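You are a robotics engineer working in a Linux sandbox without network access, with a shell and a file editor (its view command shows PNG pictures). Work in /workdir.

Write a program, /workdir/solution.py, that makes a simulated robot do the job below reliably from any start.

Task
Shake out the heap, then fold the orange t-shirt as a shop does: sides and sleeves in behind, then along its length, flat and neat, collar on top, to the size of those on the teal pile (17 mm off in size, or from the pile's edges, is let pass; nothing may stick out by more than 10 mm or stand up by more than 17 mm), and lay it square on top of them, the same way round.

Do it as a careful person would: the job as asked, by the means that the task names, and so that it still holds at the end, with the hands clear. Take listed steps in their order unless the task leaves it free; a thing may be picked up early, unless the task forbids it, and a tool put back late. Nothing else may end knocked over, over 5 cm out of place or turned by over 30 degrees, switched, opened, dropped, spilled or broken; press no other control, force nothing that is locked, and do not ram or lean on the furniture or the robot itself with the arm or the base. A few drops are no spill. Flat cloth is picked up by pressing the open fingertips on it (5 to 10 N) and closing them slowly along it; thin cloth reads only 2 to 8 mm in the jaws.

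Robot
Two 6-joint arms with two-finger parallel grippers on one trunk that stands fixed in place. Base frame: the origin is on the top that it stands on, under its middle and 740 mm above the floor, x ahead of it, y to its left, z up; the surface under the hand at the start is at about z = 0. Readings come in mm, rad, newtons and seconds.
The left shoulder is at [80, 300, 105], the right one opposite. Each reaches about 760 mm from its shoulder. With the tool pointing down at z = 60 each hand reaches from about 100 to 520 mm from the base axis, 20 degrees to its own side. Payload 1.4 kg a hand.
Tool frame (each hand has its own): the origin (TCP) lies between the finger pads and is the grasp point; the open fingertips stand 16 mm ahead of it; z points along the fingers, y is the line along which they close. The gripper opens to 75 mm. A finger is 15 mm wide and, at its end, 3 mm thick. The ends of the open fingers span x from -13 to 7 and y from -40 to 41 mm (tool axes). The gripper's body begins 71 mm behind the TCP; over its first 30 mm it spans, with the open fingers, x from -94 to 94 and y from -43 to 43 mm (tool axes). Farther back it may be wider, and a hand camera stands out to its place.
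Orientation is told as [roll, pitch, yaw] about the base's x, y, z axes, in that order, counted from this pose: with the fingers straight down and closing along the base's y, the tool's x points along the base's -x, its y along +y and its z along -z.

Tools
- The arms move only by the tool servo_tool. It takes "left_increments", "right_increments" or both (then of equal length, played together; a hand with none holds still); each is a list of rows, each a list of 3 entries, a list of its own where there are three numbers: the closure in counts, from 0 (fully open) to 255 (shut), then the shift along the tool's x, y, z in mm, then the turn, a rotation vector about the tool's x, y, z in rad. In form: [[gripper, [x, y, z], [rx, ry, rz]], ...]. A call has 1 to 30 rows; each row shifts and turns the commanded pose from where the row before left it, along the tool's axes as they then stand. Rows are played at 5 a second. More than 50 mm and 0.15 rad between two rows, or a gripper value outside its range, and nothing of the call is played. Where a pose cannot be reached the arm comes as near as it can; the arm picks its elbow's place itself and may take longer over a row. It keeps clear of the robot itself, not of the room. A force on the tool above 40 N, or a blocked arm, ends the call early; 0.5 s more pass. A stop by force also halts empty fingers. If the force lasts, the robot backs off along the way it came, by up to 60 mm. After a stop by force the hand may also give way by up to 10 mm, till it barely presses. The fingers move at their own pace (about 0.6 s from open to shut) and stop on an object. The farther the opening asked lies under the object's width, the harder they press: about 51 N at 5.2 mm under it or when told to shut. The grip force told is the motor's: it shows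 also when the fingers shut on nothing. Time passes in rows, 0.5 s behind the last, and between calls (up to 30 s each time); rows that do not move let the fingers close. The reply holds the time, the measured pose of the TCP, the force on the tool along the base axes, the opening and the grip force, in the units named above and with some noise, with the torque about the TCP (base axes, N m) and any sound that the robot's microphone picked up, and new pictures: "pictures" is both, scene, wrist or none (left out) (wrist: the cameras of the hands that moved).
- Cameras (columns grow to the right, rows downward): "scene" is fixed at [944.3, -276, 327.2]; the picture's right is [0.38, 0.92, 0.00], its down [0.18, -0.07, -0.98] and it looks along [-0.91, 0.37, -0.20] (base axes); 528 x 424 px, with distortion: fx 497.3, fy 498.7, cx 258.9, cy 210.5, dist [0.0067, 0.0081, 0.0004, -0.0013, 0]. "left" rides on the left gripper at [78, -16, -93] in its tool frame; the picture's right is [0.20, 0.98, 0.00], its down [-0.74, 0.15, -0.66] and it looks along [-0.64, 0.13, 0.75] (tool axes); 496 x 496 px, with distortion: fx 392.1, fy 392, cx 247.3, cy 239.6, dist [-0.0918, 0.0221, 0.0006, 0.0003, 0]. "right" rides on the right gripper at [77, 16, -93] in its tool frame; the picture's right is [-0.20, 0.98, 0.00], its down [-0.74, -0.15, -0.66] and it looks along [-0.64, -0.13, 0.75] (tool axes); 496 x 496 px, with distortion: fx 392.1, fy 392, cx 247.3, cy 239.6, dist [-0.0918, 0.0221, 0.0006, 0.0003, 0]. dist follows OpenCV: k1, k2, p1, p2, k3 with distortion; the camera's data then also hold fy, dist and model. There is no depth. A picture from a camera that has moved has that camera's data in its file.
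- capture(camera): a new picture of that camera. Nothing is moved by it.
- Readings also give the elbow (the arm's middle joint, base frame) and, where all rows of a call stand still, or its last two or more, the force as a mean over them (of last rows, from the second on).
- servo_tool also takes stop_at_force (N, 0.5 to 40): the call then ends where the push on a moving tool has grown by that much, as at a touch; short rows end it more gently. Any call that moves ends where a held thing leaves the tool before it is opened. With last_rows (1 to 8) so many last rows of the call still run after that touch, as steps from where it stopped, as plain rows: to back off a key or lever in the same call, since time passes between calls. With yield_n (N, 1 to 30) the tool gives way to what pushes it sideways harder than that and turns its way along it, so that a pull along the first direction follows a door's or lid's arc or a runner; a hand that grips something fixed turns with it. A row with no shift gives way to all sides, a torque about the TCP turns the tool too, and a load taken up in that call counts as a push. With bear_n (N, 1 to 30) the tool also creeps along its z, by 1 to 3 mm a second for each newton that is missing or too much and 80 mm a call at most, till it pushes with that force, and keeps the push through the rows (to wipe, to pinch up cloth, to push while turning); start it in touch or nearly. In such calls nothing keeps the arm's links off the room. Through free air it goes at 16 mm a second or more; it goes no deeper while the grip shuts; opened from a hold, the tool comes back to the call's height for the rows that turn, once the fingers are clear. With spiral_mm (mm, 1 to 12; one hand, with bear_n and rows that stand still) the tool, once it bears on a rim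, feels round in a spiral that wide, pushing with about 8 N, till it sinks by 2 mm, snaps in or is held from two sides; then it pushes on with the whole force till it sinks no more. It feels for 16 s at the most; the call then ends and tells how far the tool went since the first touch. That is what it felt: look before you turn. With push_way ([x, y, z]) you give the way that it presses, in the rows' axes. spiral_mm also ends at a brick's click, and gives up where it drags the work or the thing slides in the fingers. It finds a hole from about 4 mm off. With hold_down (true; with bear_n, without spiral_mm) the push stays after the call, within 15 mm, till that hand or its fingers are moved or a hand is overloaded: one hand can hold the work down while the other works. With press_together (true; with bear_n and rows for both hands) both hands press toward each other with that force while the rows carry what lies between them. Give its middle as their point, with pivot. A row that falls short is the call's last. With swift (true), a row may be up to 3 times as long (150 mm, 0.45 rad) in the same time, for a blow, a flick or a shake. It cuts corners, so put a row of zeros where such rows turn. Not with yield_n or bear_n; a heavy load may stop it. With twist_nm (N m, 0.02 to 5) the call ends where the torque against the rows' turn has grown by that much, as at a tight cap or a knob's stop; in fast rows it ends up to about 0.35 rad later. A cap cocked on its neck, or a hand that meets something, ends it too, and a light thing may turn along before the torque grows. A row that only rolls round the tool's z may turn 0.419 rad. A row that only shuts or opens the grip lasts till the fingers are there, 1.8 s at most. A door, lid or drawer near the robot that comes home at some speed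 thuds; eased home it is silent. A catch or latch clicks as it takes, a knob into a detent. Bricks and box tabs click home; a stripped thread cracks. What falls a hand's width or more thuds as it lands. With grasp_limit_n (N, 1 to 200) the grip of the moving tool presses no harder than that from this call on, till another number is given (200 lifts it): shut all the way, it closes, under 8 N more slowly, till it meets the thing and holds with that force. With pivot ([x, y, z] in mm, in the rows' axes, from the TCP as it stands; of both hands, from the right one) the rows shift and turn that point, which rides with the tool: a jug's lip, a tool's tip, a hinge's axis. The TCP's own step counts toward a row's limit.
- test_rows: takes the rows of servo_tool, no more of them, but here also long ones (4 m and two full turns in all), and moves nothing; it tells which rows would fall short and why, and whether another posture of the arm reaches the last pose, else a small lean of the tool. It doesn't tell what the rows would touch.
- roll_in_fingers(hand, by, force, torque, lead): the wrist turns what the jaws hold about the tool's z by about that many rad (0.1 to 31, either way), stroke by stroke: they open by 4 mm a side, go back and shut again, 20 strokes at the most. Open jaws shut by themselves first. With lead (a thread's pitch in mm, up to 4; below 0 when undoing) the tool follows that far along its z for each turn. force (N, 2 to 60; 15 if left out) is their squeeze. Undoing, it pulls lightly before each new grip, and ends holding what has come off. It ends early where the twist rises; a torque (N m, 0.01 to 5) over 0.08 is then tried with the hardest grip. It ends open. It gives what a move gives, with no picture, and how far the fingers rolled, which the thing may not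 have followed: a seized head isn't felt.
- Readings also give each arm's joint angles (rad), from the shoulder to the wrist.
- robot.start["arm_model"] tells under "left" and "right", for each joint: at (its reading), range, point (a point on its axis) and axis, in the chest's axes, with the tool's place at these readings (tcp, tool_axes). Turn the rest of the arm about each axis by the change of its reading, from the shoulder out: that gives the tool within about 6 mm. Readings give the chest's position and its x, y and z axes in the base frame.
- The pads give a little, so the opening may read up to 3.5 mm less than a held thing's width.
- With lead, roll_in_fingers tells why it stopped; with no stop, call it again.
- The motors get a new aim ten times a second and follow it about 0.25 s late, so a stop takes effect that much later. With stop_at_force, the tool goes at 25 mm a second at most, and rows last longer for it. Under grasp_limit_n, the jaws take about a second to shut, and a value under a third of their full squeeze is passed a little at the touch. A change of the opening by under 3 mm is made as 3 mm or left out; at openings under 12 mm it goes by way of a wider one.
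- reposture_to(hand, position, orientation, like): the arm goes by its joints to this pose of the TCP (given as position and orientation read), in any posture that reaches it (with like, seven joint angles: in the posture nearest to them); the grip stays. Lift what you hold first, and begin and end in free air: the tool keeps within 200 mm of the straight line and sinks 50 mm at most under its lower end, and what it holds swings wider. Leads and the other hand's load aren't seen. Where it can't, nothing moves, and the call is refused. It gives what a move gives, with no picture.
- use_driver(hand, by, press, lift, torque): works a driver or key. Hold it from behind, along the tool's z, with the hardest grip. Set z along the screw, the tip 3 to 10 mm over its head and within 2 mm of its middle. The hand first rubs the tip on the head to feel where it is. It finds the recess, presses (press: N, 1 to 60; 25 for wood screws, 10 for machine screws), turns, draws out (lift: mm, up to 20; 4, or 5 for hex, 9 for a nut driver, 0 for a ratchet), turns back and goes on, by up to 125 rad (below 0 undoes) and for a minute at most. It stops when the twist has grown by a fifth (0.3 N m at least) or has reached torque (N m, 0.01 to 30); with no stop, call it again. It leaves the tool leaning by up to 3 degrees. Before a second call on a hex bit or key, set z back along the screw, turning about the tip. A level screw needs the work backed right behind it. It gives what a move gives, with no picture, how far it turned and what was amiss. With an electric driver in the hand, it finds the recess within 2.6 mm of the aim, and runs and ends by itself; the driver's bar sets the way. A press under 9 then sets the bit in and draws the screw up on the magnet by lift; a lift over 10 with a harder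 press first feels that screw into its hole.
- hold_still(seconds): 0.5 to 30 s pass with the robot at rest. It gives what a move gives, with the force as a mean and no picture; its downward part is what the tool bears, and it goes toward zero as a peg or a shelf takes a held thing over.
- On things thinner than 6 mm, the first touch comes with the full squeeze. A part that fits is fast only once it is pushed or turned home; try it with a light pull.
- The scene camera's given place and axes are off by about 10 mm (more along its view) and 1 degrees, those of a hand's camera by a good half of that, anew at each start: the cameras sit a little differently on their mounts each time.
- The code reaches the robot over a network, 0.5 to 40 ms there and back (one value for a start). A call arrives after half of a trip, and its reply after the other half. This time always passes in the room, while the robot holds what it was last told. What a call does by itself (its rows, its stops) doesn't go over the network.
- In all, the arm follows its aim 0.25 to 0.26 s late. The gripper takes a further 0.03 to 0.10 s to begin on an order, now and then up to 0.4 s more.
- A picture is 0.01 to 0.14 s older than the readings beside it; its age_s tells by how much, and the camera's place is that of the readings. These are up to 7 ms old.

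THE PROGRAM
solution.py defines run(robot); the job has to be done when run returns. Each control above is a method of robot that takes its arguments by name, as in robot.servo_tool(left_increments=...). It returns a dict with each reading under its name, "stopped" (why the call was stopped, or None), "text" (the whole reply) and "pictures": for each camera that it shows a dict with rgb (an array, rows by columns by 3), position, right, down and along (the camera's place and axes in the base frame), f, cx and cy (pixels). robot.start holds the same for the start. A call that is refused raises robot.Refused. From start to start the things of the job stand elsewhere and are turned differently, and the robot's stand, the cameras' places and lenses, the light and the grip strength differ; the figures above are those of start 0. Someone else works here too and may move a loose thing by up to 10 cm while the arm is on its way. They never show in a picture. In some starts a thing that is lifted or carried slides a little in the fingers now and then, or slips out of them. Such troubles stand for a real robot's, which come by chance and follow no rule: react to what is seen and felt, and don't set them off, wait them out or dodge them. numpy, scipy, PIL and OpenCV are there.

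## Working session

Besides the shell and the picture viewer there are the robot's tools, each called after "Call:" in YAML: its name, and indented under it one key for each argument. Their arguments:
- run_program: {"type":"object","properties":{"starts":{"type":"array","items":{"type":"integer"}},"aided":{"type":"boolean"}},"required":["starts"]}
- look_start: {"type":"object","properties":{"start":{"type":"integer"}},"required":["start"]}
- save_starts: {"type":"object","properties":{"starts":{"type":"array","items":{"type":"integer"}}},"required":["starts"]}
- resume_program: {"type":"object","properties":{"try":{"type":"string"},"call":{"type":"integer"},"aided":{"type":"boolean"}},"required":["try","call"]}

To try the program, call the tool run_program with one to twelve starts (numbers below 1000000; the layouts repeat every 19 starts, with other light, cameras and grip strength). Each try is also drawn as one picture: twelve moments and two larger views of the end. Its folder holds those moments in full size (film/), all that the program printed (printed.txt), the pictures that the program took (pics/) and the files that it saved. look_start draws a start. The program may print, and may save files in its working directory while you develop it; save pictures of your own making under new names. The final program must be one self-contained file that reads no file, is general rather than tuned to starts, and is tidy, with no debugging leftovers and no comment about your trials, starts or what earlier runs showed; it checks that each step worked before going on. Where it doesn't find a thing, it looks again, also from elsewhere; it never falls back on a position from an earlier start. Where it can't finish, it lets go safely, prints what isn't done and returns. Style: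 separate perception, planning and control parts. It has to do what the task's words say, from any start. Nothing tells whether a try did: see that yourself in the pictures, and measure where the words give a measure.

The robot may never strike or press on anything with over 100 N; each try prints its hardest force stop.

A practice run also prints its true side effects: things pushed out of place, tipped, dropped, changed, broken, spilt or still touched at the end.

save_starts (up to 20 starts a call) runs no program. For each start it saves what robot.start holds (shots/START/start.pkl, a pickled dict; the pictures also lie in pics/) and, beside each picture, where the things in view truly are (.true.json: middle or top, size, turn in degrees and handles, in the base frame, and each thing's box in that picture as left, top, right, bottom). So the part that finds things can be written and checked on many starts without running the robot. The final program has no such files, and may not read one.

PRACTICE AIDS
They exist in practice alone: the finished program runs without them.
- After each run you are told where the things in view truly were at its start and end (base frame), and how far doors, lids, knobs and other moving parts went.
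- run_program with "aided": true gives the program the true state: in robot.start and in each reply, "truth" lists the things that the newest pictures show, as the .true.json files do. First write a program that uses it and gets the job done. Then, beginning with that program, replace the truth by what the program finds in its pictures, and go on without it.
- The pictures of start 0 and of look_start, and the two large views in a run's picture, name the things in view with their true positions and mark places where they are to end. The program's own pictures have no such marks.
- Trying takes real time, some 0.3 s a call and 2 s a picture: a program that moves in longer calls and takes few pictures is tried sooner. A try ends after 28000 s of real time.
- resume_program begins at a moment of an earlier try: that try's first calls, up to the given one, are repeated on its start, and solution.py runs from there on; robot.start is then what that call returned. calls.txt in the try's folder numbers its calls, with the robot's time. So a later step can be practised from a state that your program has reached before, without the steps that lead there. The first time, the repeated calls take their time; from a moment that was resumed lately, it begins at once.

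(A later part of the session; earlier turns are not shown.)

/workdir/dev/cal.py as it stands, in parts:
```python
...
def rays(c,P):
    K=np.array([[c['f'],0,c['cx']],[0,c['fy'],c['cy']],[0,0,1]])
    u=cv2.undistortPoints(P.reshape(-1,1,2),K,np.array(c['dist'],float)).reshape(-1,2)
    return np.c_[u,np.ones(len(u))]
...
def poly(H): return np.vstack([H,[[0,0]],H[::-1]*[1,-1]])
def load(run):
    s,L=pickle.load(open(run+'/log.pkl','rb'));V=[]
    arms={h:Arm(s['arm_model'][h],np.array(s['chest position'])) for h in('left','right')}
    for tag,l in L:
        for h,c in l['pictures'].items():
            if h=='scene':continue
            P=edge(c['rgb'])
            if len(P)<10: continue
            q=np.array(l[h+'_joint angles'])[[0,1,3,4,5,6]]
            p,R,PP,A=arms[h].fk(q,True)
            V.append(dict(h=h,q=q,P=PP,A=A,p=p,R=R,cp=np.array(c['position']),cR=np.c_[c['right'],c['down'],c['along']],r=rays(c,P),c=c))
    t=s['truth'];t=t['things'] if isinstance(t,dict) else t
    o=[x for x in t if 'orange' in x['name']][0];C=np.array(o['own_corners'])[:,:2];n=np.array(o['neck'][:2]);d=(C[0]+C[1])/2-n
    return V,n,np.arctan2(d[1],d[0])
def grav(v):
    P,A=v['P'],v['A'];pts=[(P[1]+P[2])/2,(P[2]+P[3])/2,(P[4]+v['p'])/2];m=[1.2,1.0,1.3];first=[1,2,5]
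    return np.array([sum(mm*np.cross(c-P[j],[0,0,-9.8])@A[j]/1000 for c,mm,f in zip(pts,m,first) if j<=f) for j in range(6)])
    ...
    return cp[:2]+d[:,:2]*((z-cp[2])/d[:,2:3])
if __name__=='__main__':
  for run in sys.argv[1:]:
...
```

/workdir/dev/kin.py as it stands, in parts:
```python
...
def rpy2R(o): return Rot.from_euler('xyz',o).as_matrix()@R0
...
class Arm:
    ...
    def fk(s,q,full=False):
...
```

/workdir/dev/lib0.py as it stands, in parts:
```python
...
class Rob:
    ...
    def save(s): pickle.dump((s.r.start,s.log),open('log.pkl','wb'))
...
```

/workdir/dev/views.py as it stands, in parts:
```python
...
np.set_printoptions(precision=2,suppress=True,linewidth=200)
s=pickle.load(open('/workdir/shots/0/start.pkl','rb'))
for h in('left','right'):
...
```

View /workdir/tmp.png

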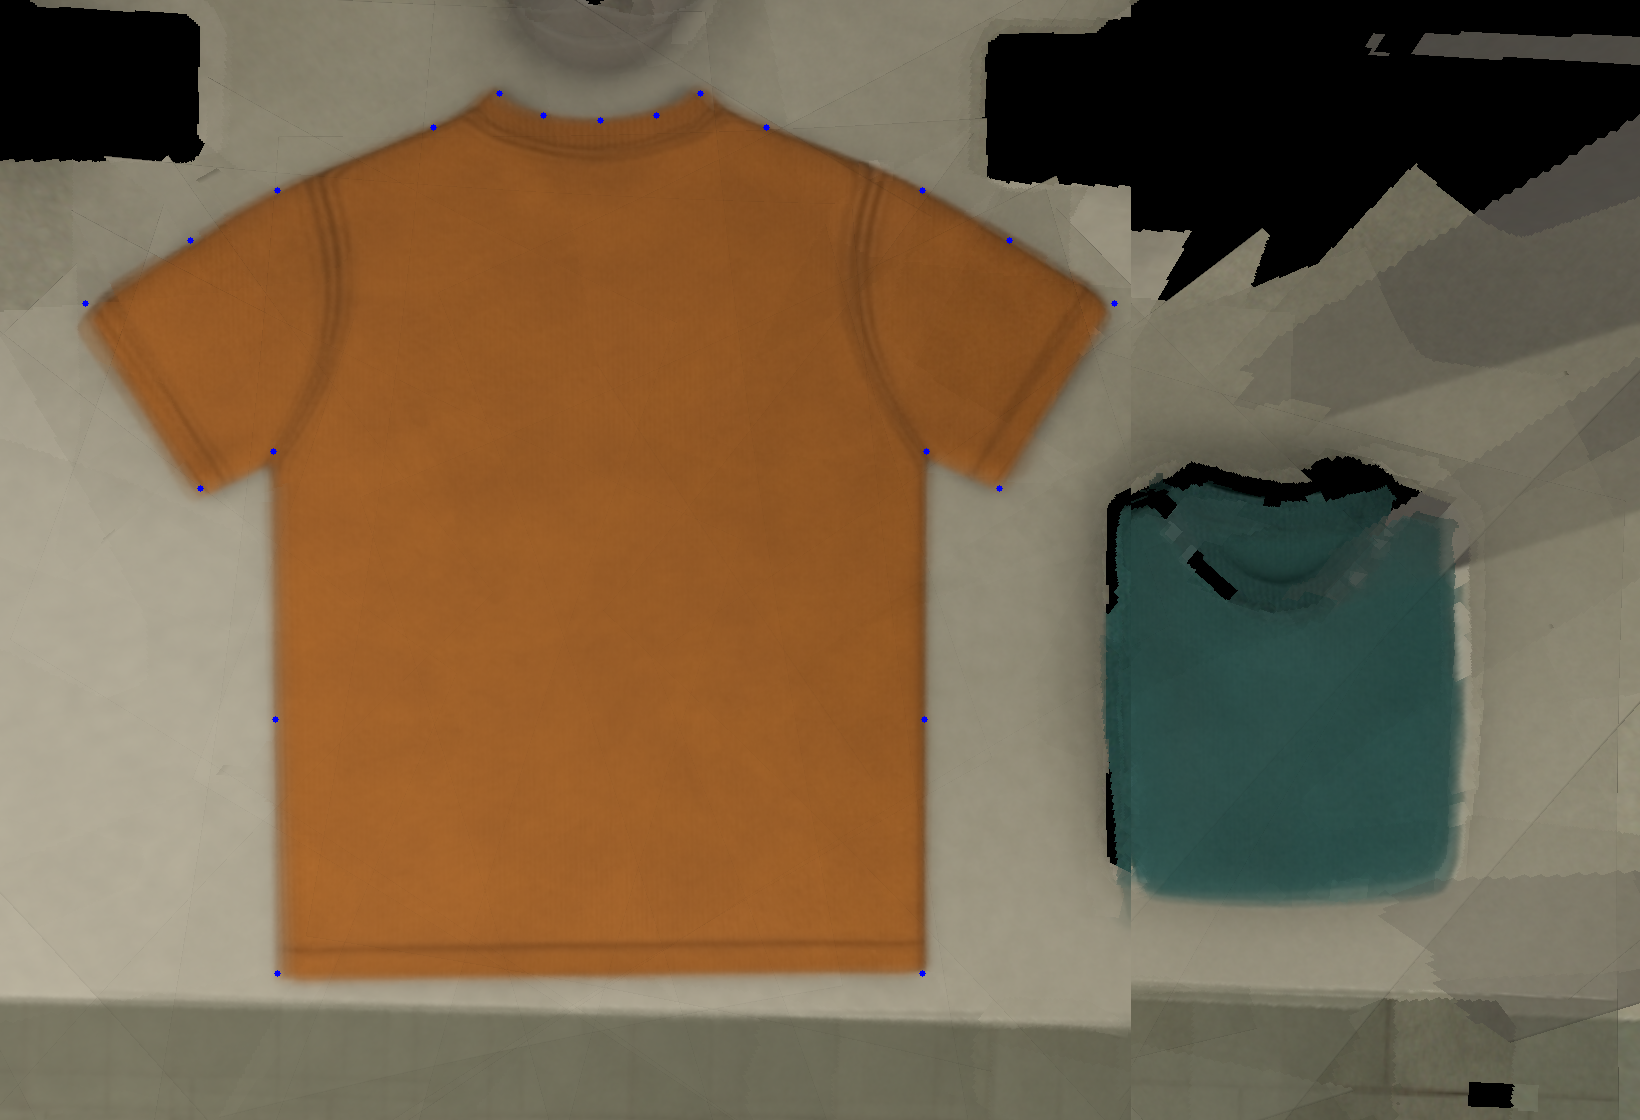

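```bash
cd /workdir; cat > dev/tips.py <<'E'
from cal import *
import glob
for i in [0,19,38,1,20,2,3,4,5,6,7]:
    s=pickle.load(open(f'/workdir/shots/{i}/start.pkl','rb'));out=f'{i:3d}'
    for h in('left','right'):
        c=s['pictures'][h];R=rpy2R(s[h+'_orientation']);p=np.array(s[h+'_position'])
        cp=R.T@(c['position']-p);cR=R.T@np.c_[c['right'],c['down'],c['along']]
        d=(cv2.GaussianBlur(c['rgb'],(0,0),1).max(2)<70).astype('u1');d[:140]=0
        n,lab=cv2.connectedComponents(d);m=lab==lab[490,250]
        T=[]
        for a,b in((60,250),(280,420)):
            ys,xs=np.nonzero(m[:,a:b]);y=ys.min();T.append((xs[ys<=y+2].mean()+a,y))
        r=rays(c,np.array(T))@cR.T;X=cp+r*((16-cp[2])/r[:,2:3])
        out+=f' {cp.round(1)} {cR[:,2].round(3)} {np.array(T).ravel().round(0)} {X[:,:2].ravel().round(1)}'
    print(out)
E
cd dev; python3 tips.py; cd ..; python3 -c "
from PIL import Image
W=Image.new('RGB',(1600,800))
W.paste(Image.open('runs/004_start5/pics/005_scene.png').crop((60,0,260,200)).resize((800,800),Image.LANCZOS),(0,0))
W.paste(Image.open('shots/14/pics/000_scene.png').crop((290,100,528,370)).resize((705,800),Image.LANCZOS).point(lambda v:min(255,v*2)),(800,0))
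W.save('tmp.png')"
```

```text
  0 [ 78.4 -15.1 -93.6] [-0.64  0.13  0.75] [123. 176. 340. 212.] [  3.8 -41.4   4.2  33.3] [ 76.6  15.7 -92.7] [-0.64 -0.13  0.75] [141. 217. 353. 179.] [  1.7 -37.9   2.6  35.7]
 19 [ 78.2 -15.2 -93.7] [-0.64  0.13  0.75] [152. 188. 369. 225.] [  0.7 -31.5   0.3  46. ] [ 76.4  15.3 -92.9] [-0.64 -0.13  0.75] [140. 211. 359. 174.] [  3.9 -37.9   3.6  37.4]
 38 [ 76.7 -16.9 -93.6] [-0.64  0.13  0.75] [123. 152. 363. 194.] [ 10.9 -43.4  11.3  36.6] [ 78.5  16.8 -93. ] [-0.64 -0.13  0.75] [114. 212. 348. 166.] [  7.6 -45.5   9.8  35.2]
  1 [ 77.9 -14.7 -93.6] [-0.64  0.13  0.75] [244. 140. 350. 140.] [23.7 -4.4 30.5 27.1] [ 77.1  14.8 -92.8] [-0.64 -0.13  0.75] [148. 236. 408. 195.] [ -6.8 -39.6  -7.2  53.3]
 20 [ 76.6 -17.1 -93.7] [-0.64  0.14  0.76] [138. 168. 361. 202.] [  6.3 -37.9   8.2  37.5] [ 78.2  16.9 -92.5] [-0.64 -0.13  0.76] [126. 212. 360. 170.] [  7.  -40.8   7.4  39.3]
  2 [ 78.8 -16.8 -93.7] [-0.64  0.13  0.76] [102. 175. 352. 140.] [  3.4 -49.9  31.7  25.7] [ 76.2  16.8 -92.7] [-0.64 -0.13  0.76] [123. 209. 357. 171.] [  6.4 -41.6   5.4  38.2]
  3 [ 78.5 -15.2 -93.4] [-0.64  0.13  0.75] [120. 187. 339. 223.] [ -0.6 -42.4  -0.4  34.8] [ 76.6  15.3 -92.7] [-0.64 -0.13  0.75] [134. 207. 355. 168.] [  6.5 -39.    6.7  35.9]
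  4 [ 76.4 -15.  -93.4] [-0.64  0.13  0.75] [149. 177. 373. 214.] [  3.  -32.7   3.6  45.3] [ 78.5  15.2 -92.7] [-0.65 -0.13  0.75] [133. 211. 365. 171.] [  6.5 -40.3   6.5  39.2]
  5 [ 76.  -16.1 -93.6] [-0.64  0.13  0.76] [230. 140. 350. 140.] [21.1 -9.8 28.7 25.8] [ 78.6  15.6 -92.8] [-0.64 -0.13  0.76] [134. 214. 372. 172.] [  5.8 -40.1   6.1  41.9]
  6 [ 76.9 -17.4 -93.7] [-0.64  0.14  0.76] [148. 185. 355. 216.] [  0.5 -34.9   2.3  37.5] [ 78.   17.1 -92.7] [-0.64 -0.13  0.75] [136. 213. 364. 173.] [  5.3 -37.5   5.6  40.9]
  7 [ 78.4 -16.5 -93.4] [-0.64  0.13  0.76] [238. 477. 340. 224.] [-273.6   48.8   -0.7   33.8] [ 76.5  16.2 -93. ] [-0.64 -0.13  0.76] [134. 207. 356. 168.] [  6.4 -38.3   6.4  37.5]
```

View /workdir/tmp.png

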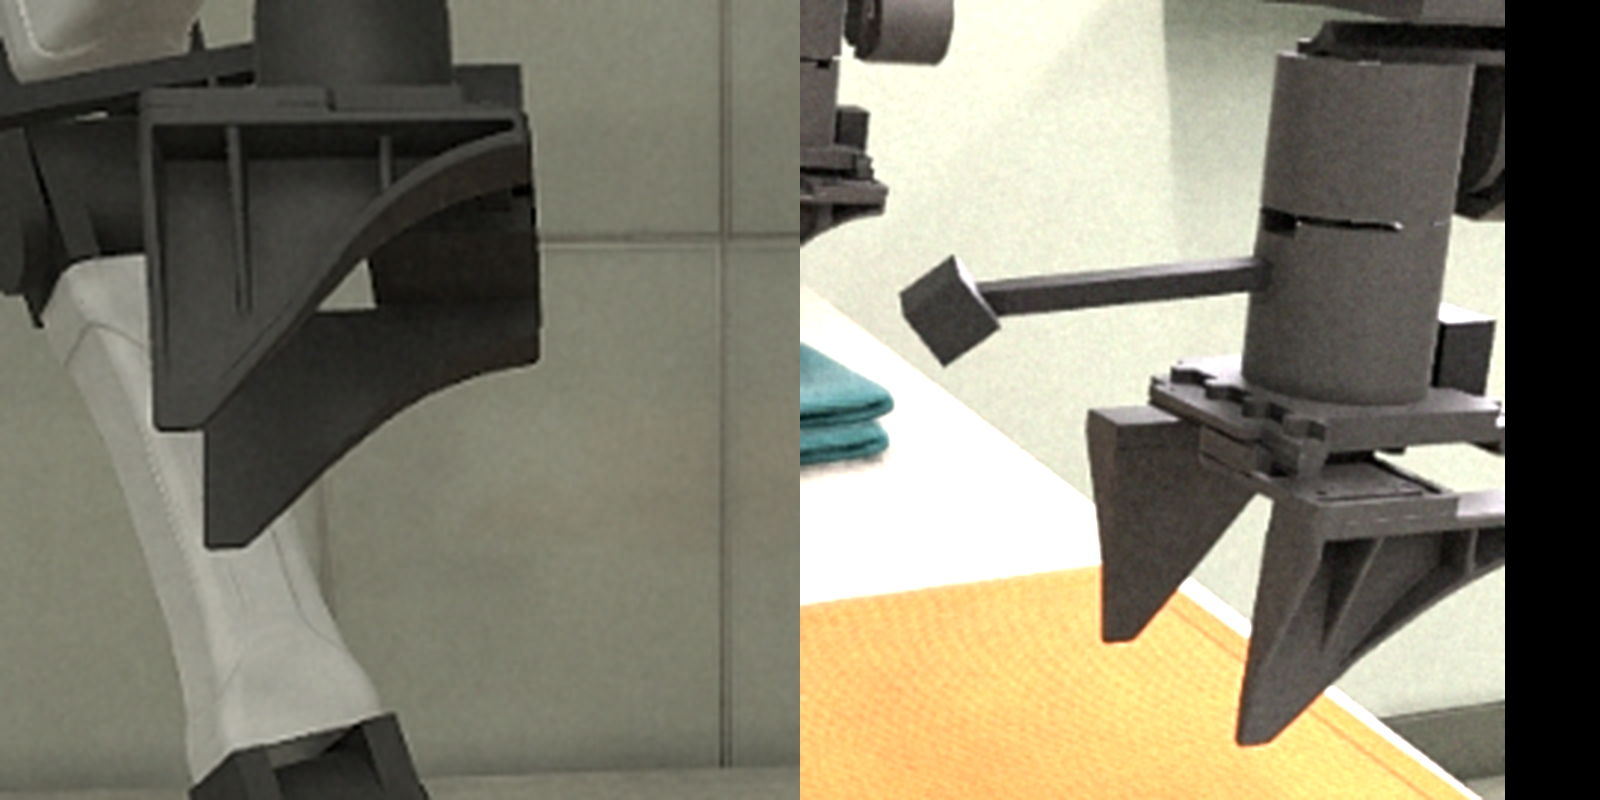

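```bash
cd /workdir; cat > dev/cal3.py <<'E'
from cal import *
HALF=np.array([[434.5,166.5],[300,166.5],[170,166],[187,202],[102,257],[88,250],[28,138],[-2,66],[-14,52],[-3,27]],float)
def rv(v):
    t=np.sqrt(v@v)
    if t<1e-12: return np.eye(3)
    a=v/t;K=np.array([[0,-a[2],a[1]],[a[2],0,-a[0]],[-a[1],a[0],0]]);return np.eye(3)+np.sin(t)*K+(1-np.cos(t))*K@K
def near(P,V):
    A=V;D=np.roll(V,-1,0)-A
    t=np.clip(((P[:,None]-A)*D).sum(2)/(D*D).sum(1),0,1)
    E=P[:,None]-A-t[...,None]*D;dd=np.linalg.norm(E,axis=2);k=dd.argmin(1);i=np.arange(len(P))
    N=np.c_[D[k,1],-D[k,0]];N/=np.linalg.norm(N,axis=1)[:,None]
    return (E[i,k]*N).sum(1),N,k,t[i,k],dd[i,k]
def pose(v,x):
    dq=x[:6]+x[12:18]*v['g']+x[18:24]*(v['q']-[0.4,0.2,1.3,1.3,1.57,0])+x[30:36]*v['dir']
    R=rv(x[24:27]);t=v['P'][0]-R@v['P'][0]+x[27:30]
    for a,p,d in zip(v['A'],v['P'],dq):
        r=rv(a*d);t=t+R@(p-r@p);R=R@r
    return R@(v['cp']+v['cR']@x[6:9])+t,R@v['cR']@rv(x[9:12]),R,t
def tips(V,h):
    I=np.array([cv2.GaussianBlur(v['c']['rgb'],(0,0),1).max(2) for v in V if v['h']==h]);m=np.percentile(I,85,axis=0)
    d=(m<0.6*np.median(m[:130])).astype('u1');n,lab=cv2.connectedComponents(d);m=lab==lab[490,250];T=[]
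    for a,b in((60,250),(280,440)):
        ys,xs=np.nonzero(m[:,a:b]);y=ys.min();T.append((xs[ys<=y+3].mean()+a,y))
    return np.array(T,float)
def prep(run):
    V,n,a=load(run);last={}
    for v in V:
        v['g']=grav(v);v['dir']=np.tanh((v['q']-last.get(v['h'],v['q']))/.02);last[v['h']]=v['q']
    T={h:rays([v for v in V if v['h']==h][0]['c'],tips(V,h)) for h in last}
    return V,n,rv(np.array([0,0,a]))[:2,:2],T
def fit(D,sigl,sigg,H0,hs=6,zc=3.,tipx=5.):
    nl=len(sigl);NA=2*len(D);nh=H0.size;N=NA*nl+nl+nh+3;z=np.zeros(N)
    S=np.r_[np.tile(sigl,NA),sigg,[1e-3]*2,[hs]*(nh-2),3,2,2]+1e-9
    mir={'left':np.ones(nl),'right':np.r_[[1]*24,-1,1,-1,1,-1,1,[1]*6]}
    for it in range(14):
        A=np.diag(1/S**2);b=-z/S**2;H=H0+z[NA*nl+nl:-3].reshape(-1,2);T=poly(H);m=len(H);med=[];cost=0
        for i,(V,n,Rz,TP) in enumerate(D):
            seen=set();med.append([])
            for v in V:
                k=2*i+(v['h']=='right');x=z[k*nl:k*nl+nl]+z[NA*nl:NA*nl+nl]*mir[v['h']]
                cp,cR,R,t=pose(v,x);W=np.zeros((6,nl))
                for j in range(nl):
                    if sigl[j]+sigg[j]==0: continue
                    e=x.copy();e[j]+=1e-5;p2,R2,_,_=pose(v,e);d=R2@cR.T;W[:,j]=np.r_[d[2,1],d[0,2],d[1,0],p2-cp]/1e-5
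                d=v['r']@cR.T;s=(zc-cp[2])/d[:,2:3];X=d*s;G=(X[:,:2]+cp[:2]-n)@Rz
                r,Nn,kk,tt,dd=near(G,T);Nw=Nn@Rz.T;g=np.c_[Nw,-(Nw*d[:,:2]).sum(1)/d[:,2]]
                Jx=np.c_[np.cross(X,g),g]@W;J=np.zeros((len(r),N));J[:,k*nl:k*nl+nl]=Jx;J[:,NA*nl:NA*nl+nl]=Jx*mir[v['h']]
                for idx,wt in((kk,1-tt),((kk+1)%len(T),tt)):
                    for a in range(len(r)):
                        u=idx[a]
                        if u==m: continue
                        sg=1 if u<m else -1;u=u if u<m else 2*m-u;o=NA*nl+nl+2*u
                        J[a,o]-=wt[a]*Nn[a,0];J[a,o+1]-=wt[a]*Nn[a,1]*sg
                sig=np.hypot(0.6,s[:,0]/392*np.linalg.norm(g,axis=1));c=max(1.5,20*0.6**it)
                w=1/sig**2/(1+(dd/sig/c)**2)*min(1,25/len(r));A+=J.T@(J*w[:,None]);b-=J.T@(w*r);med[-1].append(np.median(dd));cost+=(w*r*r).sum()
                if v['h'] not in seen:
                    seen.add(v['h']);Rt=rpy2R if 0 else None
                    def tr(x,tp):
                        cp=v['cp']+v['cR']@x[6:9];cR=v['cR']@rv(x[9:12])
                        Q=(np.array([[tipx+tp[0],-39-tp[1],16+tp[2]],[tipx+tp[0],39+tp[1],16+tp[2]]])@v['R'].T+v['p']-cp)@cR
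                        return ((Q/Q[:,2:]-TP[v['h']])[:,:2]*392/2).ravel()
                    r=tr(x,z[-3:]);J=np.zeros((4,N))
                    for j in range(6,12):
                        e=x.copy();e[j]+=1e-5;J[:,k*nl+j]=(tr(e,z[-3:])-r)/1e-5
                    for j in range(3): J[:,N-3+j]=(tr(x,z[-3:]+1e-5*np.eye(3)[j])-r)/1e-5
                    A+=J.T@J;b-=J.T@r
        z+=np.linalg.solve(A,b)
    return z,med,H,cost
def rep(D,z,med,H,cost,full=True):
    nl=36;NA=2*len(D);print('cost %.0f'%cost)
    def ex(x): return f"g{x[12:18]*1000} gain{x[18:24]*100} base{np.degrees(x[24:27])}{x[27:30]} back{np.degrees(x[30:36])}"
    for i in range(len(D)):
        print(np.array(med[i]).round(1))
        for k in(2*i,2*i+1):
            x=z[k*nl:k*nl+nl];print('   off',np.degrees(x[:6]),'cam',x[6:9],np.degrees(x[9:12]),ex(x) if full else '')
    print('glob',ex(z[NA*nl:NA*nl+nl]),'tip',z[-3:]);print(H.round(1).tolist())
if __name__=='__main__':
    D=[prep('/workdir/runs/005_start%d'%i) for i in(5,0,10)]
    base=np.r_[[.04]*6,4,4,7,[.012]*3]
    rep(D,*fit(D,np.r_[base,[0]*24],np.zeros(36),HALF),False)
    rep(D,*fit(D,np.r_[base,[0]*24],np.r_[[0]*12,[.005]*6,[0]*12,[.005]*6],HALF),False)
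    rep(D,*fit(D,np.r_[base,[.002]*6,[.01]*6,[.01]*3,[3]*3,[.002]*6],np.r_[[0]*12,[.005]*6,[0]*12,[.005]*6],HALF))
E
cd dev; time python3 cal3.py
```

```text
Traceback (most recent call last):
  File "/workdir/dev/cal3.py", line 78, in <module>
    D=[prep('/workdir/runs/005_start%d'%i) for i in(5,0,10)]
       ~~~~^^^^^^^^^^^^^^^^^^^^^^^^^^^^^^^
  File "/workdir/dev/cal3.py", line 29, in prep
    T={h:rays([v for v in V if v['h']==h][0]['c'],tips(V,h)) for h in last}
                                                  ~~~~^^^^^
  File "/workdir/dev/cal3.py", line 23, in tips
    ys,xs=np.nonzero(m[:,a:b]);y=ys.min();T.append((xs[ys<=y+3].mean()+a,y))
                                 ~~~~~~^^
ValueError: zero-size array to reduction operation minimum which has no identity

real	0m2.183s
user	0m1.843s
sys	0m0.221s
```

```bash
cd /workdir/dev; python3 -c "
from cal3 import *
out=[]
for i in (5,0,10,16):
  s,L=pickle.load(open(f'/workdir/runs/005_start{i}/log.pkl','rb'))
  row=[]
  for h in('left','right'):
    I=np.array([l['pictures'][h]['rgb'] for t,l in L if h in l['pictures']])
    row+=[cv2.resize(np.percentile(I.max(3),80,axis=0).astype('u1'),(300,300))]
  out.append(np.vstack(row))
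cv2.imwrite('/workdir/tmp.png',np.hstack(out))
"
```

```text
(no output)
```

View /workdir/tmp.png

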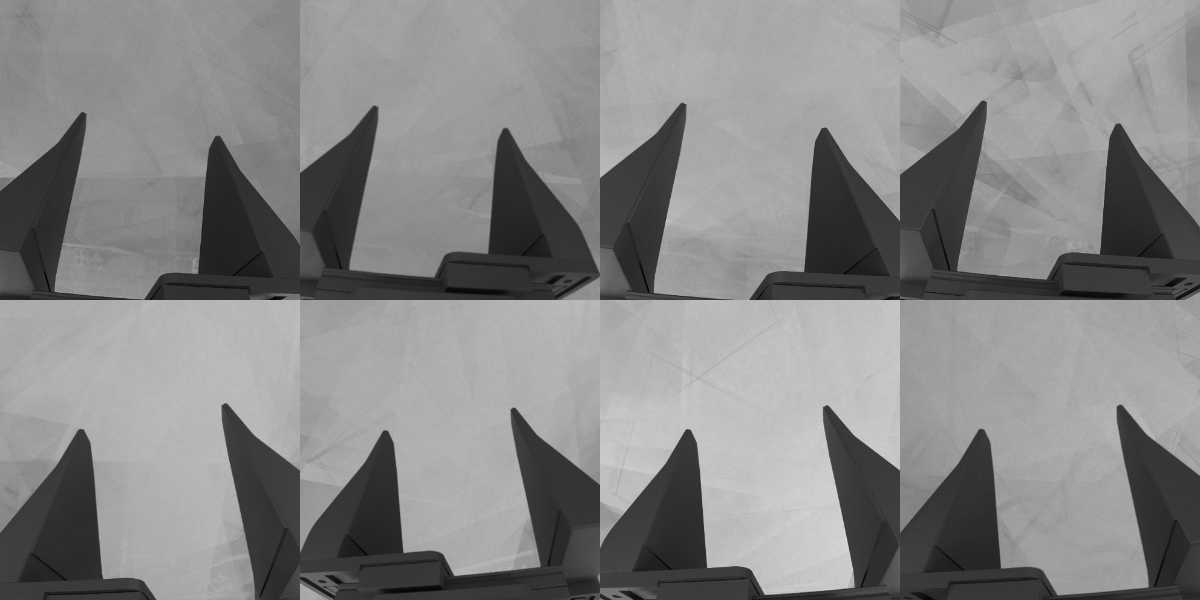

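```bash
cd /workdir/dev; sed -i 's/m=lab==lab\[490,250\];T=\[\]/m=np.isin(lab,[k for k in range(1,n) if (lab==k).sum()>3000]);T=[]/' cal3.py; time python3 cal3.py
```

```text
cost 1982
[0.6 1.  1.8 1.3 0.4 0.8 1.  1.1 1.1 1.  2.3 0.4 0.2 0.2 1.1 1.1 1.  1.2 1.2 3.4 1.9 0.7 1.7 1.4 2.5 1.  1.  5.7 0.7 0.4 4.8 2.5 2.8 0.8]
   off [-0.31  0.25  0.85 -0.82 -0.88  6.98] cam [ 9.71 -0.34 -9.47] [-0.25 -2.57  2.52] 
   off [ 1.58  0.47  0.99 -3.55  2.11 -1.79] cam [ 5.69 -0.65 -5.02] [-1.36 -2.05  1.82] 
[0.7 0.4 0.5 0.5 0.4 0.6 0.8 0.6 0.7 0.5 0.7 0.2 0.2 0.3 0.6 0.5 1.1 0.5 0.8 0.9 1.  0.6 1.7 0.7 1.  0.8 0.4 0.5 0.5 0.3 2.6 1.4 1.5 1.5 0.2]
   off [ 0.71  0.07  0.64 -1.16  1.76  4.17] cam [ 11.41   2.98 -14.51] [-0.46 -1.53  2.46] 
   off [ -0.11  -0.22   1.01  -1.31  -1.46 -10.95] cam [ 12.95   4.   -16.75] [ 0.38 -3.21  4.19] 
[ 2.1  0.7  1.   1.9  0.9  0.6  0.6  2.1  2.4  1.7  0.9  0.4  0.7  0.2  1.5  1.1  2.9  7.6  1.8  6.4  8.1  1.3  1.9  4.3  8.7 10.4  2.4  8.5 30.2  0.4  0.2  3.4  1.1 22.3]
   off [-0.69 -0.75  1.9  -0.33 -1.21 -1.02] cam [-2.47  3.61 -1.09] [ 0.09  0.5  -1.33] 
   off [-1.03  2.82 -1.77  5.15 -0.67 -0.62] cam [-2.87  3.68 -0.9 ] [ 0.99 -0.32  0.08] 
glob g[0. 0. 0. 0. 0. 0.] gain[0. 0. 0. 0. 0. 0.] base[0. 0. 0.][0. 0. 0.] back[0. 0. 0. 0. 0. 0.] tip [-5.28  3.56  2.63]
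[[434.5, 166.5], [300.3, 166.1], [168.5, 166.8], [187.1, 204.0], [96.2, 262.2], [83.2, 248.4], [31.9, 158.0], [-4.4, 68.0], [-15.7, 53.8], [-4.6, 32.1]]
cost 1891
[0.4 0.8 1.4 1.4 0.7 0.3 0.6 1.1 1.9 0.6 1.5 0.1 0.6 0.2 1.2 0.6 0.6 1.6 1.2 2.6 1.7 0.8 1.1 0.9 2.2 1.6 1.  5.5 0.7 0.3 4.6 2.4 2.4 0.6]
   off [-0.37 -0.83 -0.23 -0.51 -0.95  6.32] cam [ 7.1  -0.74 -6.43] [-0.13 -2.01  1.95] 
   off [ 1.44 -0.81  0.08 -3.3   1.93 -0.34] cam [ 2.6  -0.65 -1.92] [-1.22 -1.04  0.73] 
[0.7 0.3 0.4 0.6 1.1 0.4 0.5 0.7 0.9 0.7 0.6 0.2 0.3 0.2 0.4 0.5 0.6 0.7 0.5 0.7 1.1 1.2 0.8 0.4 1.2 0.8 0.4 0.5 0.3 0.2 0.9 1.5 1.  1.  0.4]
   off [ 0.71 -1.17 -0.41 -0.81  1.7   3.35] cam [  9.04   2.07 -11.19] [-0.35 -0.99  1.86] 
   off [-0.11 -1.15 -0.23 -0.92 -1.47 -9.84] cam [ 10.18   3.2  -13.18] [ 0.45 -2.48  3.38] 
[ 1.7  0.5  1.   2.   1.   0.6  0.9  2.8  2.   1.3  1.   0.4  0.5  0.7  2.9  1.3  3.   7.   1.7  7.1  7.4  2.   2.2  6.4  8.7  8.7  2.4  8.7 28.4  0.4  0.2  2.2  1.4 23.1]
   off [-0.81 -1.87  0.93 -0.14 -1.4  -2.21] cam [-5.87  3.93  2.03] [ 0.27  1.37 -2.17] 
   off [-1.04  1.8  -3.15  5.7  -0.68  0.04] cam [-4.79  3.75  0.95] [ 1.25  0.28 -0.3 ] 
glob g[ 0.41  1.31  4.85 -3.1   0.28 10.72] gain[0. 0. 0. 0. 0. 0.] base[0. 0. 0.][0. 0. 0.] back[-0.09  0.07  0.02  0.01  0.   -0.14] tip [-5.05  2.68  2.69]
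[[434.5, 166.5], [300.0, 166.2], [168.0, 166.8], [187.2, 203.8], [96.3, 261.7], [84.1, 248.4], [32.5, 157.5], [-3.6, 67.9], [-15.0, 53.8], [-3.7, 31.9]]
cost 732
[0.7 0.3 0.6 0.4 0.4 0.3 0.4 0.3 0.5 0.6 0.6 0.2 0.2 0.1 0.6 0.5 0.5 0.7 0.4 0.4 0.4 0.4 0.2 0.5 0.5 0.7 0.4 0.4 0.2 0.1 0.2 0.2 0.4 0.4]
   off [-0.02 -0.18  1.15 -1.53 -1.19  4.45] cam [ 1.47 -2.57 -4.9 ] [ 0.09 -0.54  0.43] g[ 0.01  0.57  0.03  1.33  0.19 -0.12] gain[ 0.63  0.51  0.87  1.32 -0.03 -0.01] base[-0.1  -0.98  0.02][-2.24  4.28  3.89] back[-0.02  0.02  0.01 -0.02  0.05 -0.01]
   off [ 0.49 -0.06  0.12 -3.58  1.88 -0.17] cam [ 2.04 -1.78  3.98] [-0.29 -0.88  0.37] g[ 0.01 -0.15  0.8   0.18  0.29 -0.05] gain[ 0.82  0.53  0.62  1.16 -0.59 -0.04] base[ 0.21 -0.51  0.03][-12.44   1.65   6.55] back[ 0.01 -0.03 -0.06  0.04  0.06 -0.01]
[0.6 0.5 0.7 0.6 0.4 0.3 0.6 0.4 0.4 0.3 0.7 0.2 0.3 0.1 0.3 0.3 0.4 0.7 0.4 0.6 0.8 0.8 0.4 0.5 0.8 0.7 0.5 0.7 0.1 0.3 0.2 1.1 0.7 1.  0.5]
   off [ 0.5  -0.06  0.22 -0.86  1.67  1.4 ] cam [ 3.66 -0.47 -7.94] [-0.06  0.42  0.59] g[ 0.    0.88  0.15  0.76 -0.11 -0.07] gain[ 0.76  0.32  0.98  0.76 -0.89 -0.  ] base[-0.68 -0.82 -0.02][-0.27 -0.64  5.6 ] back[ 0.   -0.07 -0.01 -0.06  0.01 -0.08]
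   off [-0.3  -1.15  1.78 -2.03 -1.27 -6.22] cam [  1.06   1.33 -12.13] [0.48 0.03 0.72] g[0.01 0.65 0.44 2.59 0.28 0.32] gain[ 1.01  1.12  1.21  1.75  0.34 -0.1 ] base[-0.11 -0.64 -0.02][-0.95  3.47  7.3 ] back[-0.03  0.06 -0.01  0.01  0.05  0.06]
[ 0.5  0.5  0.3  0.9  0.6  0.2  0.6  0.3  0.3  0.9  0.5  0.3  0.2  0.2  0.5  0.6  1.1  0.4  0.8  1.1  1.1  0.7  0.4  1.1  0.4  0.5  0.5  0.4 43.8  0.4  0.1  1.5  0.8  0.7]
   off [-0.19  0.03  0.5   0.97 -1.36  0.15] cam [-2.63  1.23 -0.08] [-0.07  0.13 -0.44] g[-0.01 -0.25 -2.22 -1.89  0.36  0.16] gain[0.28 0.07 0.46 0.25 0.34 0.02] base[ 0.25 -1.06 -0.01][ 3.79  2.7  -5.02] back[-0.02 -0.11 -0.02 -0.01 -0.01  0.06]
   off [-0.25  0.48 -0.79  6.82 -1.47  0.57] cam [-4.28 -1.5  -5.48] [-0.39 -0.03 -0.58] g[-0.01 -1.45  0.95 -2.34 -0.13  0.46] gain[-0.19 -0.22 -0.33 -0.45  0.5   0.1 ] base[ 0.   -0.49 -0.02][26.01 -5.13 -9.68] back[ 0.06  0.14  0.08  0.05 -0.16 -0.05]
glob g[0.07 1.51 0.92 3.89 5.55 4.42] gain[ 0.  0.  0.  0. -0. -0.] base[-0. -0. -0.][0. 0. 0.] back[-0.08  0.03  0.01 -0.03 -0.02 -0.13] tip [-1.94  1.81  2.04]
[[434.5, 166.5], [299.4, 166.2], [168.2, 166.7], [186.0, 203.8], [96.6, 260.5], [84.3, 251.9], [31.2, 158.4], [-4.9, 67.7], [-16.6, 54.4], [-5.3, 32.3]]
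real	0m33.071s
user	0m52.712s
sys	0m0.414s
```

```bash
cd /workdir/dev; cat > cal4.py <<'E'
from cal3 import *
D=[prep('/workdir/runs/005_start%d'%i) for i in(5,0,10)]
s=pickle.load(open('/workdir/shots/0/start.pkl','rb'))
def tcperr(z):
    for k in range(6):
        h=('left','right')[k%2];a=Arm(s['arm_model'][h],np.array(s['chest position']));o=''
        for q in(a.at,[0.5,0.8,1.2,1.1,1.57,0],[0.6,0.3,2.1,1.0,1.57,1]):
            p,R,P,A=a.fk(q,True);v=dict(q=np.array(q),P=P,A=A,p=p,cp=p,cR=R,dir=0);v['g']=grav(v)
            _,_,r,t=pose(v,z[36*k:36*k+36]+z[216:252]);o+=str((r@p+t-p).round(1))
        print('      tcp err',o)
H=np.array([[434.5, 166.5], [299.4, 166.2], [168.2, 166.7], [186.0, 203.8], [96.6, 260.5], [84.3, 251.9], [31.2, 158.4], [-4.9, 67.7], [-16.6, 54.4], [-5.3, 32.3]])
base=np.r_[.02,.02,.02,.05,.05,.05,4,4,7,[.012]*3]
for sl,sg in((np.r_[base,[0]*15,[20]*3,[0]*6],np.r_[[0]*12,[.005]*6,[0]*12,[.005]*6]),(np.r_[base,[0]*6,[.01]*6,[.01]*3,[20]*3,[0]*6],np.r_[[0]*12,[.005]*6,[0]*12,[.005]*6])):
    r=fit(D,sl,sg,H);rep(D,*r);tcperr(r[0])
E
python3 cal4.py | sed 's/g\[0. 0. 0. 0. 0. 0.\]//; s/back\[0. 0. 0. 0. 0. 0.\]//; s/gain\[0. 0. 0. 0. 0. 0.\]//'
```

```text
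cost 969
[0.9 0.4 0.5 0.8 0.5 0.3 0.4 0.6 1.2 0.6 0.3 0.2 0.1 0.1 0.6 0.6 0.7 0.5 0.4 0.5 0.5 0.7 0.3 0.6 0.5 0.8 0.5 0.3 0.3 0.3 0.1 0.2 0.3 0.3]
   off [ 0.15 -0.46  0.13 -1.11 -1.13  4.72] cam [ 1.96 -3.15 -6.07] [-0.15 -0.7   0.58] g[ 0.  0. -0.  0. -0.  0.]  base[0. 0. 0.][-1.13  6.07  2.26] back[-0.  0.  0.  0.  0.  0.]
   off [ 0.75 -0.32  0.29 -4.12  1.91 -0.31] cam [ 2.8  -2.08  3.17] [-0.61 -1.03  0.49] g[ 0.  0. -0. -0.  0. -0.]  base[0. 0. 0.][-12.14  -0.39   8.68] back[ 0.  0. -0.  0.  0. -0.]
[0.6 0.4 0.6 0.5 1.  0.5 0.5 0.6 0.8 0.5 0.7 0.4 0.2 0.2 0.4 0.5 0.9 0.4 0.7 1.  1.2 0.8 0.7 0.4 0.9 1.  0.4 0.8 0.5 0.2 0.6 1.6 1.5 0.7 0.6]
   off [ 0.76 -0.47  0.28 -1.47  1.8   1.68] cam [  5.19  -0.88 -10.88] [-0.49  0.15  0.63] g[ 0. -0. -0.  0.  0.  0.]  base[0. 0. 0.][-0.71  0.44  6.76] back[ 0. -0.  0. -0.  0. -0.]
   off [-0.14 -1.31  1.66 -2.13 -1.24 -6.66] cam [  2.46  -0.09 -12.53] [ 0.22 -0.3   0.92] g[ 0.  0.  0.  0. -0.  0.]  base[0. 0. 0.][-0.44  1.34  9.39] back[-0.  0. -0.  0.  0.  0.]
[ 0.9  0.5  0.3  0.9  0.5  0.2  0.7  0.8  0.5  0.7  0.7  0.7  0.4  0.2  1.4  0.4  1.7  0.6  0.8  0.7  0.7  0.4  0.4  1.   0.7  0.8  0.6  0.4 44.6  0.8  0.6  1.7  0.5  0.9]
   off [ 0.   -1.36  0.21  0.62 -1.32 -0.49] cam [-3.74  1.49 -1.4 ] [-0.23  0.51 -0.87] g[-0. -0.  0.  0. -0.  0.]  base[0. 0. 0.][ 6.9   3.13 -6.35] back[-0. -0.  0.  0. -0.  0.]
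   off [-0.08 -0.35 -1.28  6.91 -1.46  0.75] cam [-5.06  1.31 -5.67] [ 0.01  0.13 -0.68] g[-0.  0. -0. -0.  0.  0.]  base[0. 0. 0.][ 26.9   -6.12 -11.44] back[ 0.  0. -0.  0. -0. -0.]
glob g[ 0.08  0.74  3.32  2.43  2.48 10.81]  base[0. 0. 0.][0. 0. 0.] back[-0.08  0.12  0.08 -0.01 -0.02 -0.16] tip [-2.65  2.34  2.43]
[[434.5, 166.5], [299.0, 166.7], [168.7, 167.5], [187.1, 204.5], [97.1, 262.1], [85.0, 252.6], [33.4, 162.4], [-5.3, 67.0], [-16.6, 54.7], [-5.4, 33.7]]
      tcp err [-0.2 -1.7 -1.2][-5.  -1.  -1.6][-1.5 -0.5 -0.3]
      tcp err [ 0.8 -1.5  1.4][-2.   5.   1.8][-2.2  3.1  0.1]
      tcp err [ 1.  -0.1  2.4][-1.  -1.3  2.2][1.1 1.2 2.1]
      tcp err [-1.2 -1.   4.1][-0.8 -1.8  5.1][-6.7 -3.   6.7]
      tcp err [-0.  -0.3 -3.8][-0.2  3.1 -3.2][ 0.5  3.3 -2.5]
      tcp err [ 0.3 -2.  -2. ][  1.3 -15.3  -4.6][  7.  -14.7   2.5]
cost 781
[0.7 0.3 0.6 0.4 0.6 0.3 0.5 0.4 0.7 0.5 0.5 0.2 0.1 0.1 0.5 0.5 0.5 0.7 0.3 0.6 0.4 0.6 0.2 0.4 0.4 0.3 0.5 0.3 0.2 0.3 0.2 0.1 0.4 0.3]
   off [-0.    0.25  0.82 -1.55 -1.16  4.51] cam [ 1.7  -3.25 -4.91] [ 0.03 -0.6   0.47] g[ 0.  0.  0.  0. -0. -0.] gain[ 0.53  0.85  0.79  1.47  0.25 -0.01] base[-0.12 -0.99  0.02][-2.63  4.57  4.42] back[-0. -0.  0. -0.  0.  0.]
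   off [ 0.46 -0.05  0.71 -4.22  1.96 -0.12] cam [ 1.73 -2.72  3.78] [-0.42 -0.83  0.35] g[ 0. -0.  0.  0.  0.  0.] gain[ 0.7   0.16  0.3   1.44 -0.15 -0.02] base[ 0.15 -0.6   0.12][-13.41   1.37   9.25] back[ 0.  0. -0.  0.  0. -0.]
[0.8 0.4 0.6 0.6 0.7 0.4 0.6 0.4 0.4 0.4 0.7 0.1 0.3 0.1 0.3 0.3 0.5 0.7 0.5 0.7 0.8 0.8 0.4 0.4 0.7 0.6 0.5 0.7 0.2 0.3 0.2 1.  0.8 1.2 0.7]
   off [ 0.48  0.46  0.03 -0.95  1.79  1.14] cam [ 4.05 -1.14 -8.34] [-0.15  0.49  0.29] g[ 0.  0.  0.  0. -0. -0.] gain[ 0.77  0.56  0.74  0.37 -0.42 -0.03] base[-0.68 -0.8  -0.11][-0.71 -0.85  6.92] back[ 0. -0.  0. -0. -0. -0.]
   off [-0.22 -0.76  1.64 -1.92 -1.2  -6.26] cam [  1.1    0.36 -12.01] [0.37 0.01 0.75]  gain[ 1.01  1.71  1.16  1.86  0.65 -0.1 ] base[-0.08 -0.67 -0.06][-0.84  3.62  7.84] back[-0.  0. -0.  0.  0.  0.]
[ 0.6  0.5  0.4  1.1  0.6  0.2  0.5  0.5  0.4  0.7  0.5  0.7  0.6  0.2  0.5  0.8  0.8  0.5  0.7  0.7  0.7  0.5  0.4  0.8  0.9  0.9  0.5  0.4 43.9  0.4  0.2  1.6  0.8  0.7]
   off [-0.09  0.26 -0.5   0.82 -1.31 -0.06] cam [-2.53  0.83 -0.1 ] [-0.07  0.21 -0.67] g[-0. -0. -0. -0. -0.  0.] gain[ 0.18 -0.29  0.43  0.3   0.36  0.01] base[ 0.07 -1.13 -0.  ][ 3.59  3.2  -4.96] back[-0. -0.  0. -0. -0.  0.]
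   off [-0.16 -0.03 -1.75  7.64 -1.43  0.48] cam [-4.42 -0.74 -4.44] [ 0.09 -0.08 -0.47] g[-0. -0. -0. -0.  0.  0.] gain[ 0.35 -1.15 -0.38 -1.32 -0.44 -0.12] base[-0.03 -0.39 -0.04][ 26.21  -4.81 -11.86] back[ 0.  0. -0.  0. -0. -0.]
glob g[0.05 1.25 1.85 4.67 7.44 6.56] gain[ 0.  0.  0.  0.  0. -0.] base[-0. -0. -0.][0. 0. 0.] back[-0.09  0.03  0.01 -0.03 -0.02 -0.17] tip [-1.2   1.6   1.88]
[[434.5, 166.5], [298.8, 166.3], [168.1, 166.8], [186.1, 203.9], [96.3, 261.0], [84.3, 252.2], [32.9, 162.1], [-5.1, 67.4], [-16.7, 54.3], [-5.9, 34.3]]
      tcp err [-2.2 -1.3 -0.5][-6.  -0.9 -3.1][-4.7  0.7 -1.1]
      tcp err [-1.1 -1.9  2.5][-2.3  6.   2.2][-3.2  3.9  0. ]
      tcp err [0.7 1.5 3.1][-0.6 -1.6  2.8][0.1 1.3 3.4]
      tcp err [-1.9 -0.6  2.5][-0.6 -0.2 -0.8][-8.  -2.3  3.2]
      tcp err [-0.6  0.1 -1.7][-0.7  2.7 -3.2][ 0.   2.8 -2.5]
      tcp err [-0.2 -2.   1.2][  1.5 -14.8  -0.4][  8.2 -13.2   5.1]
```

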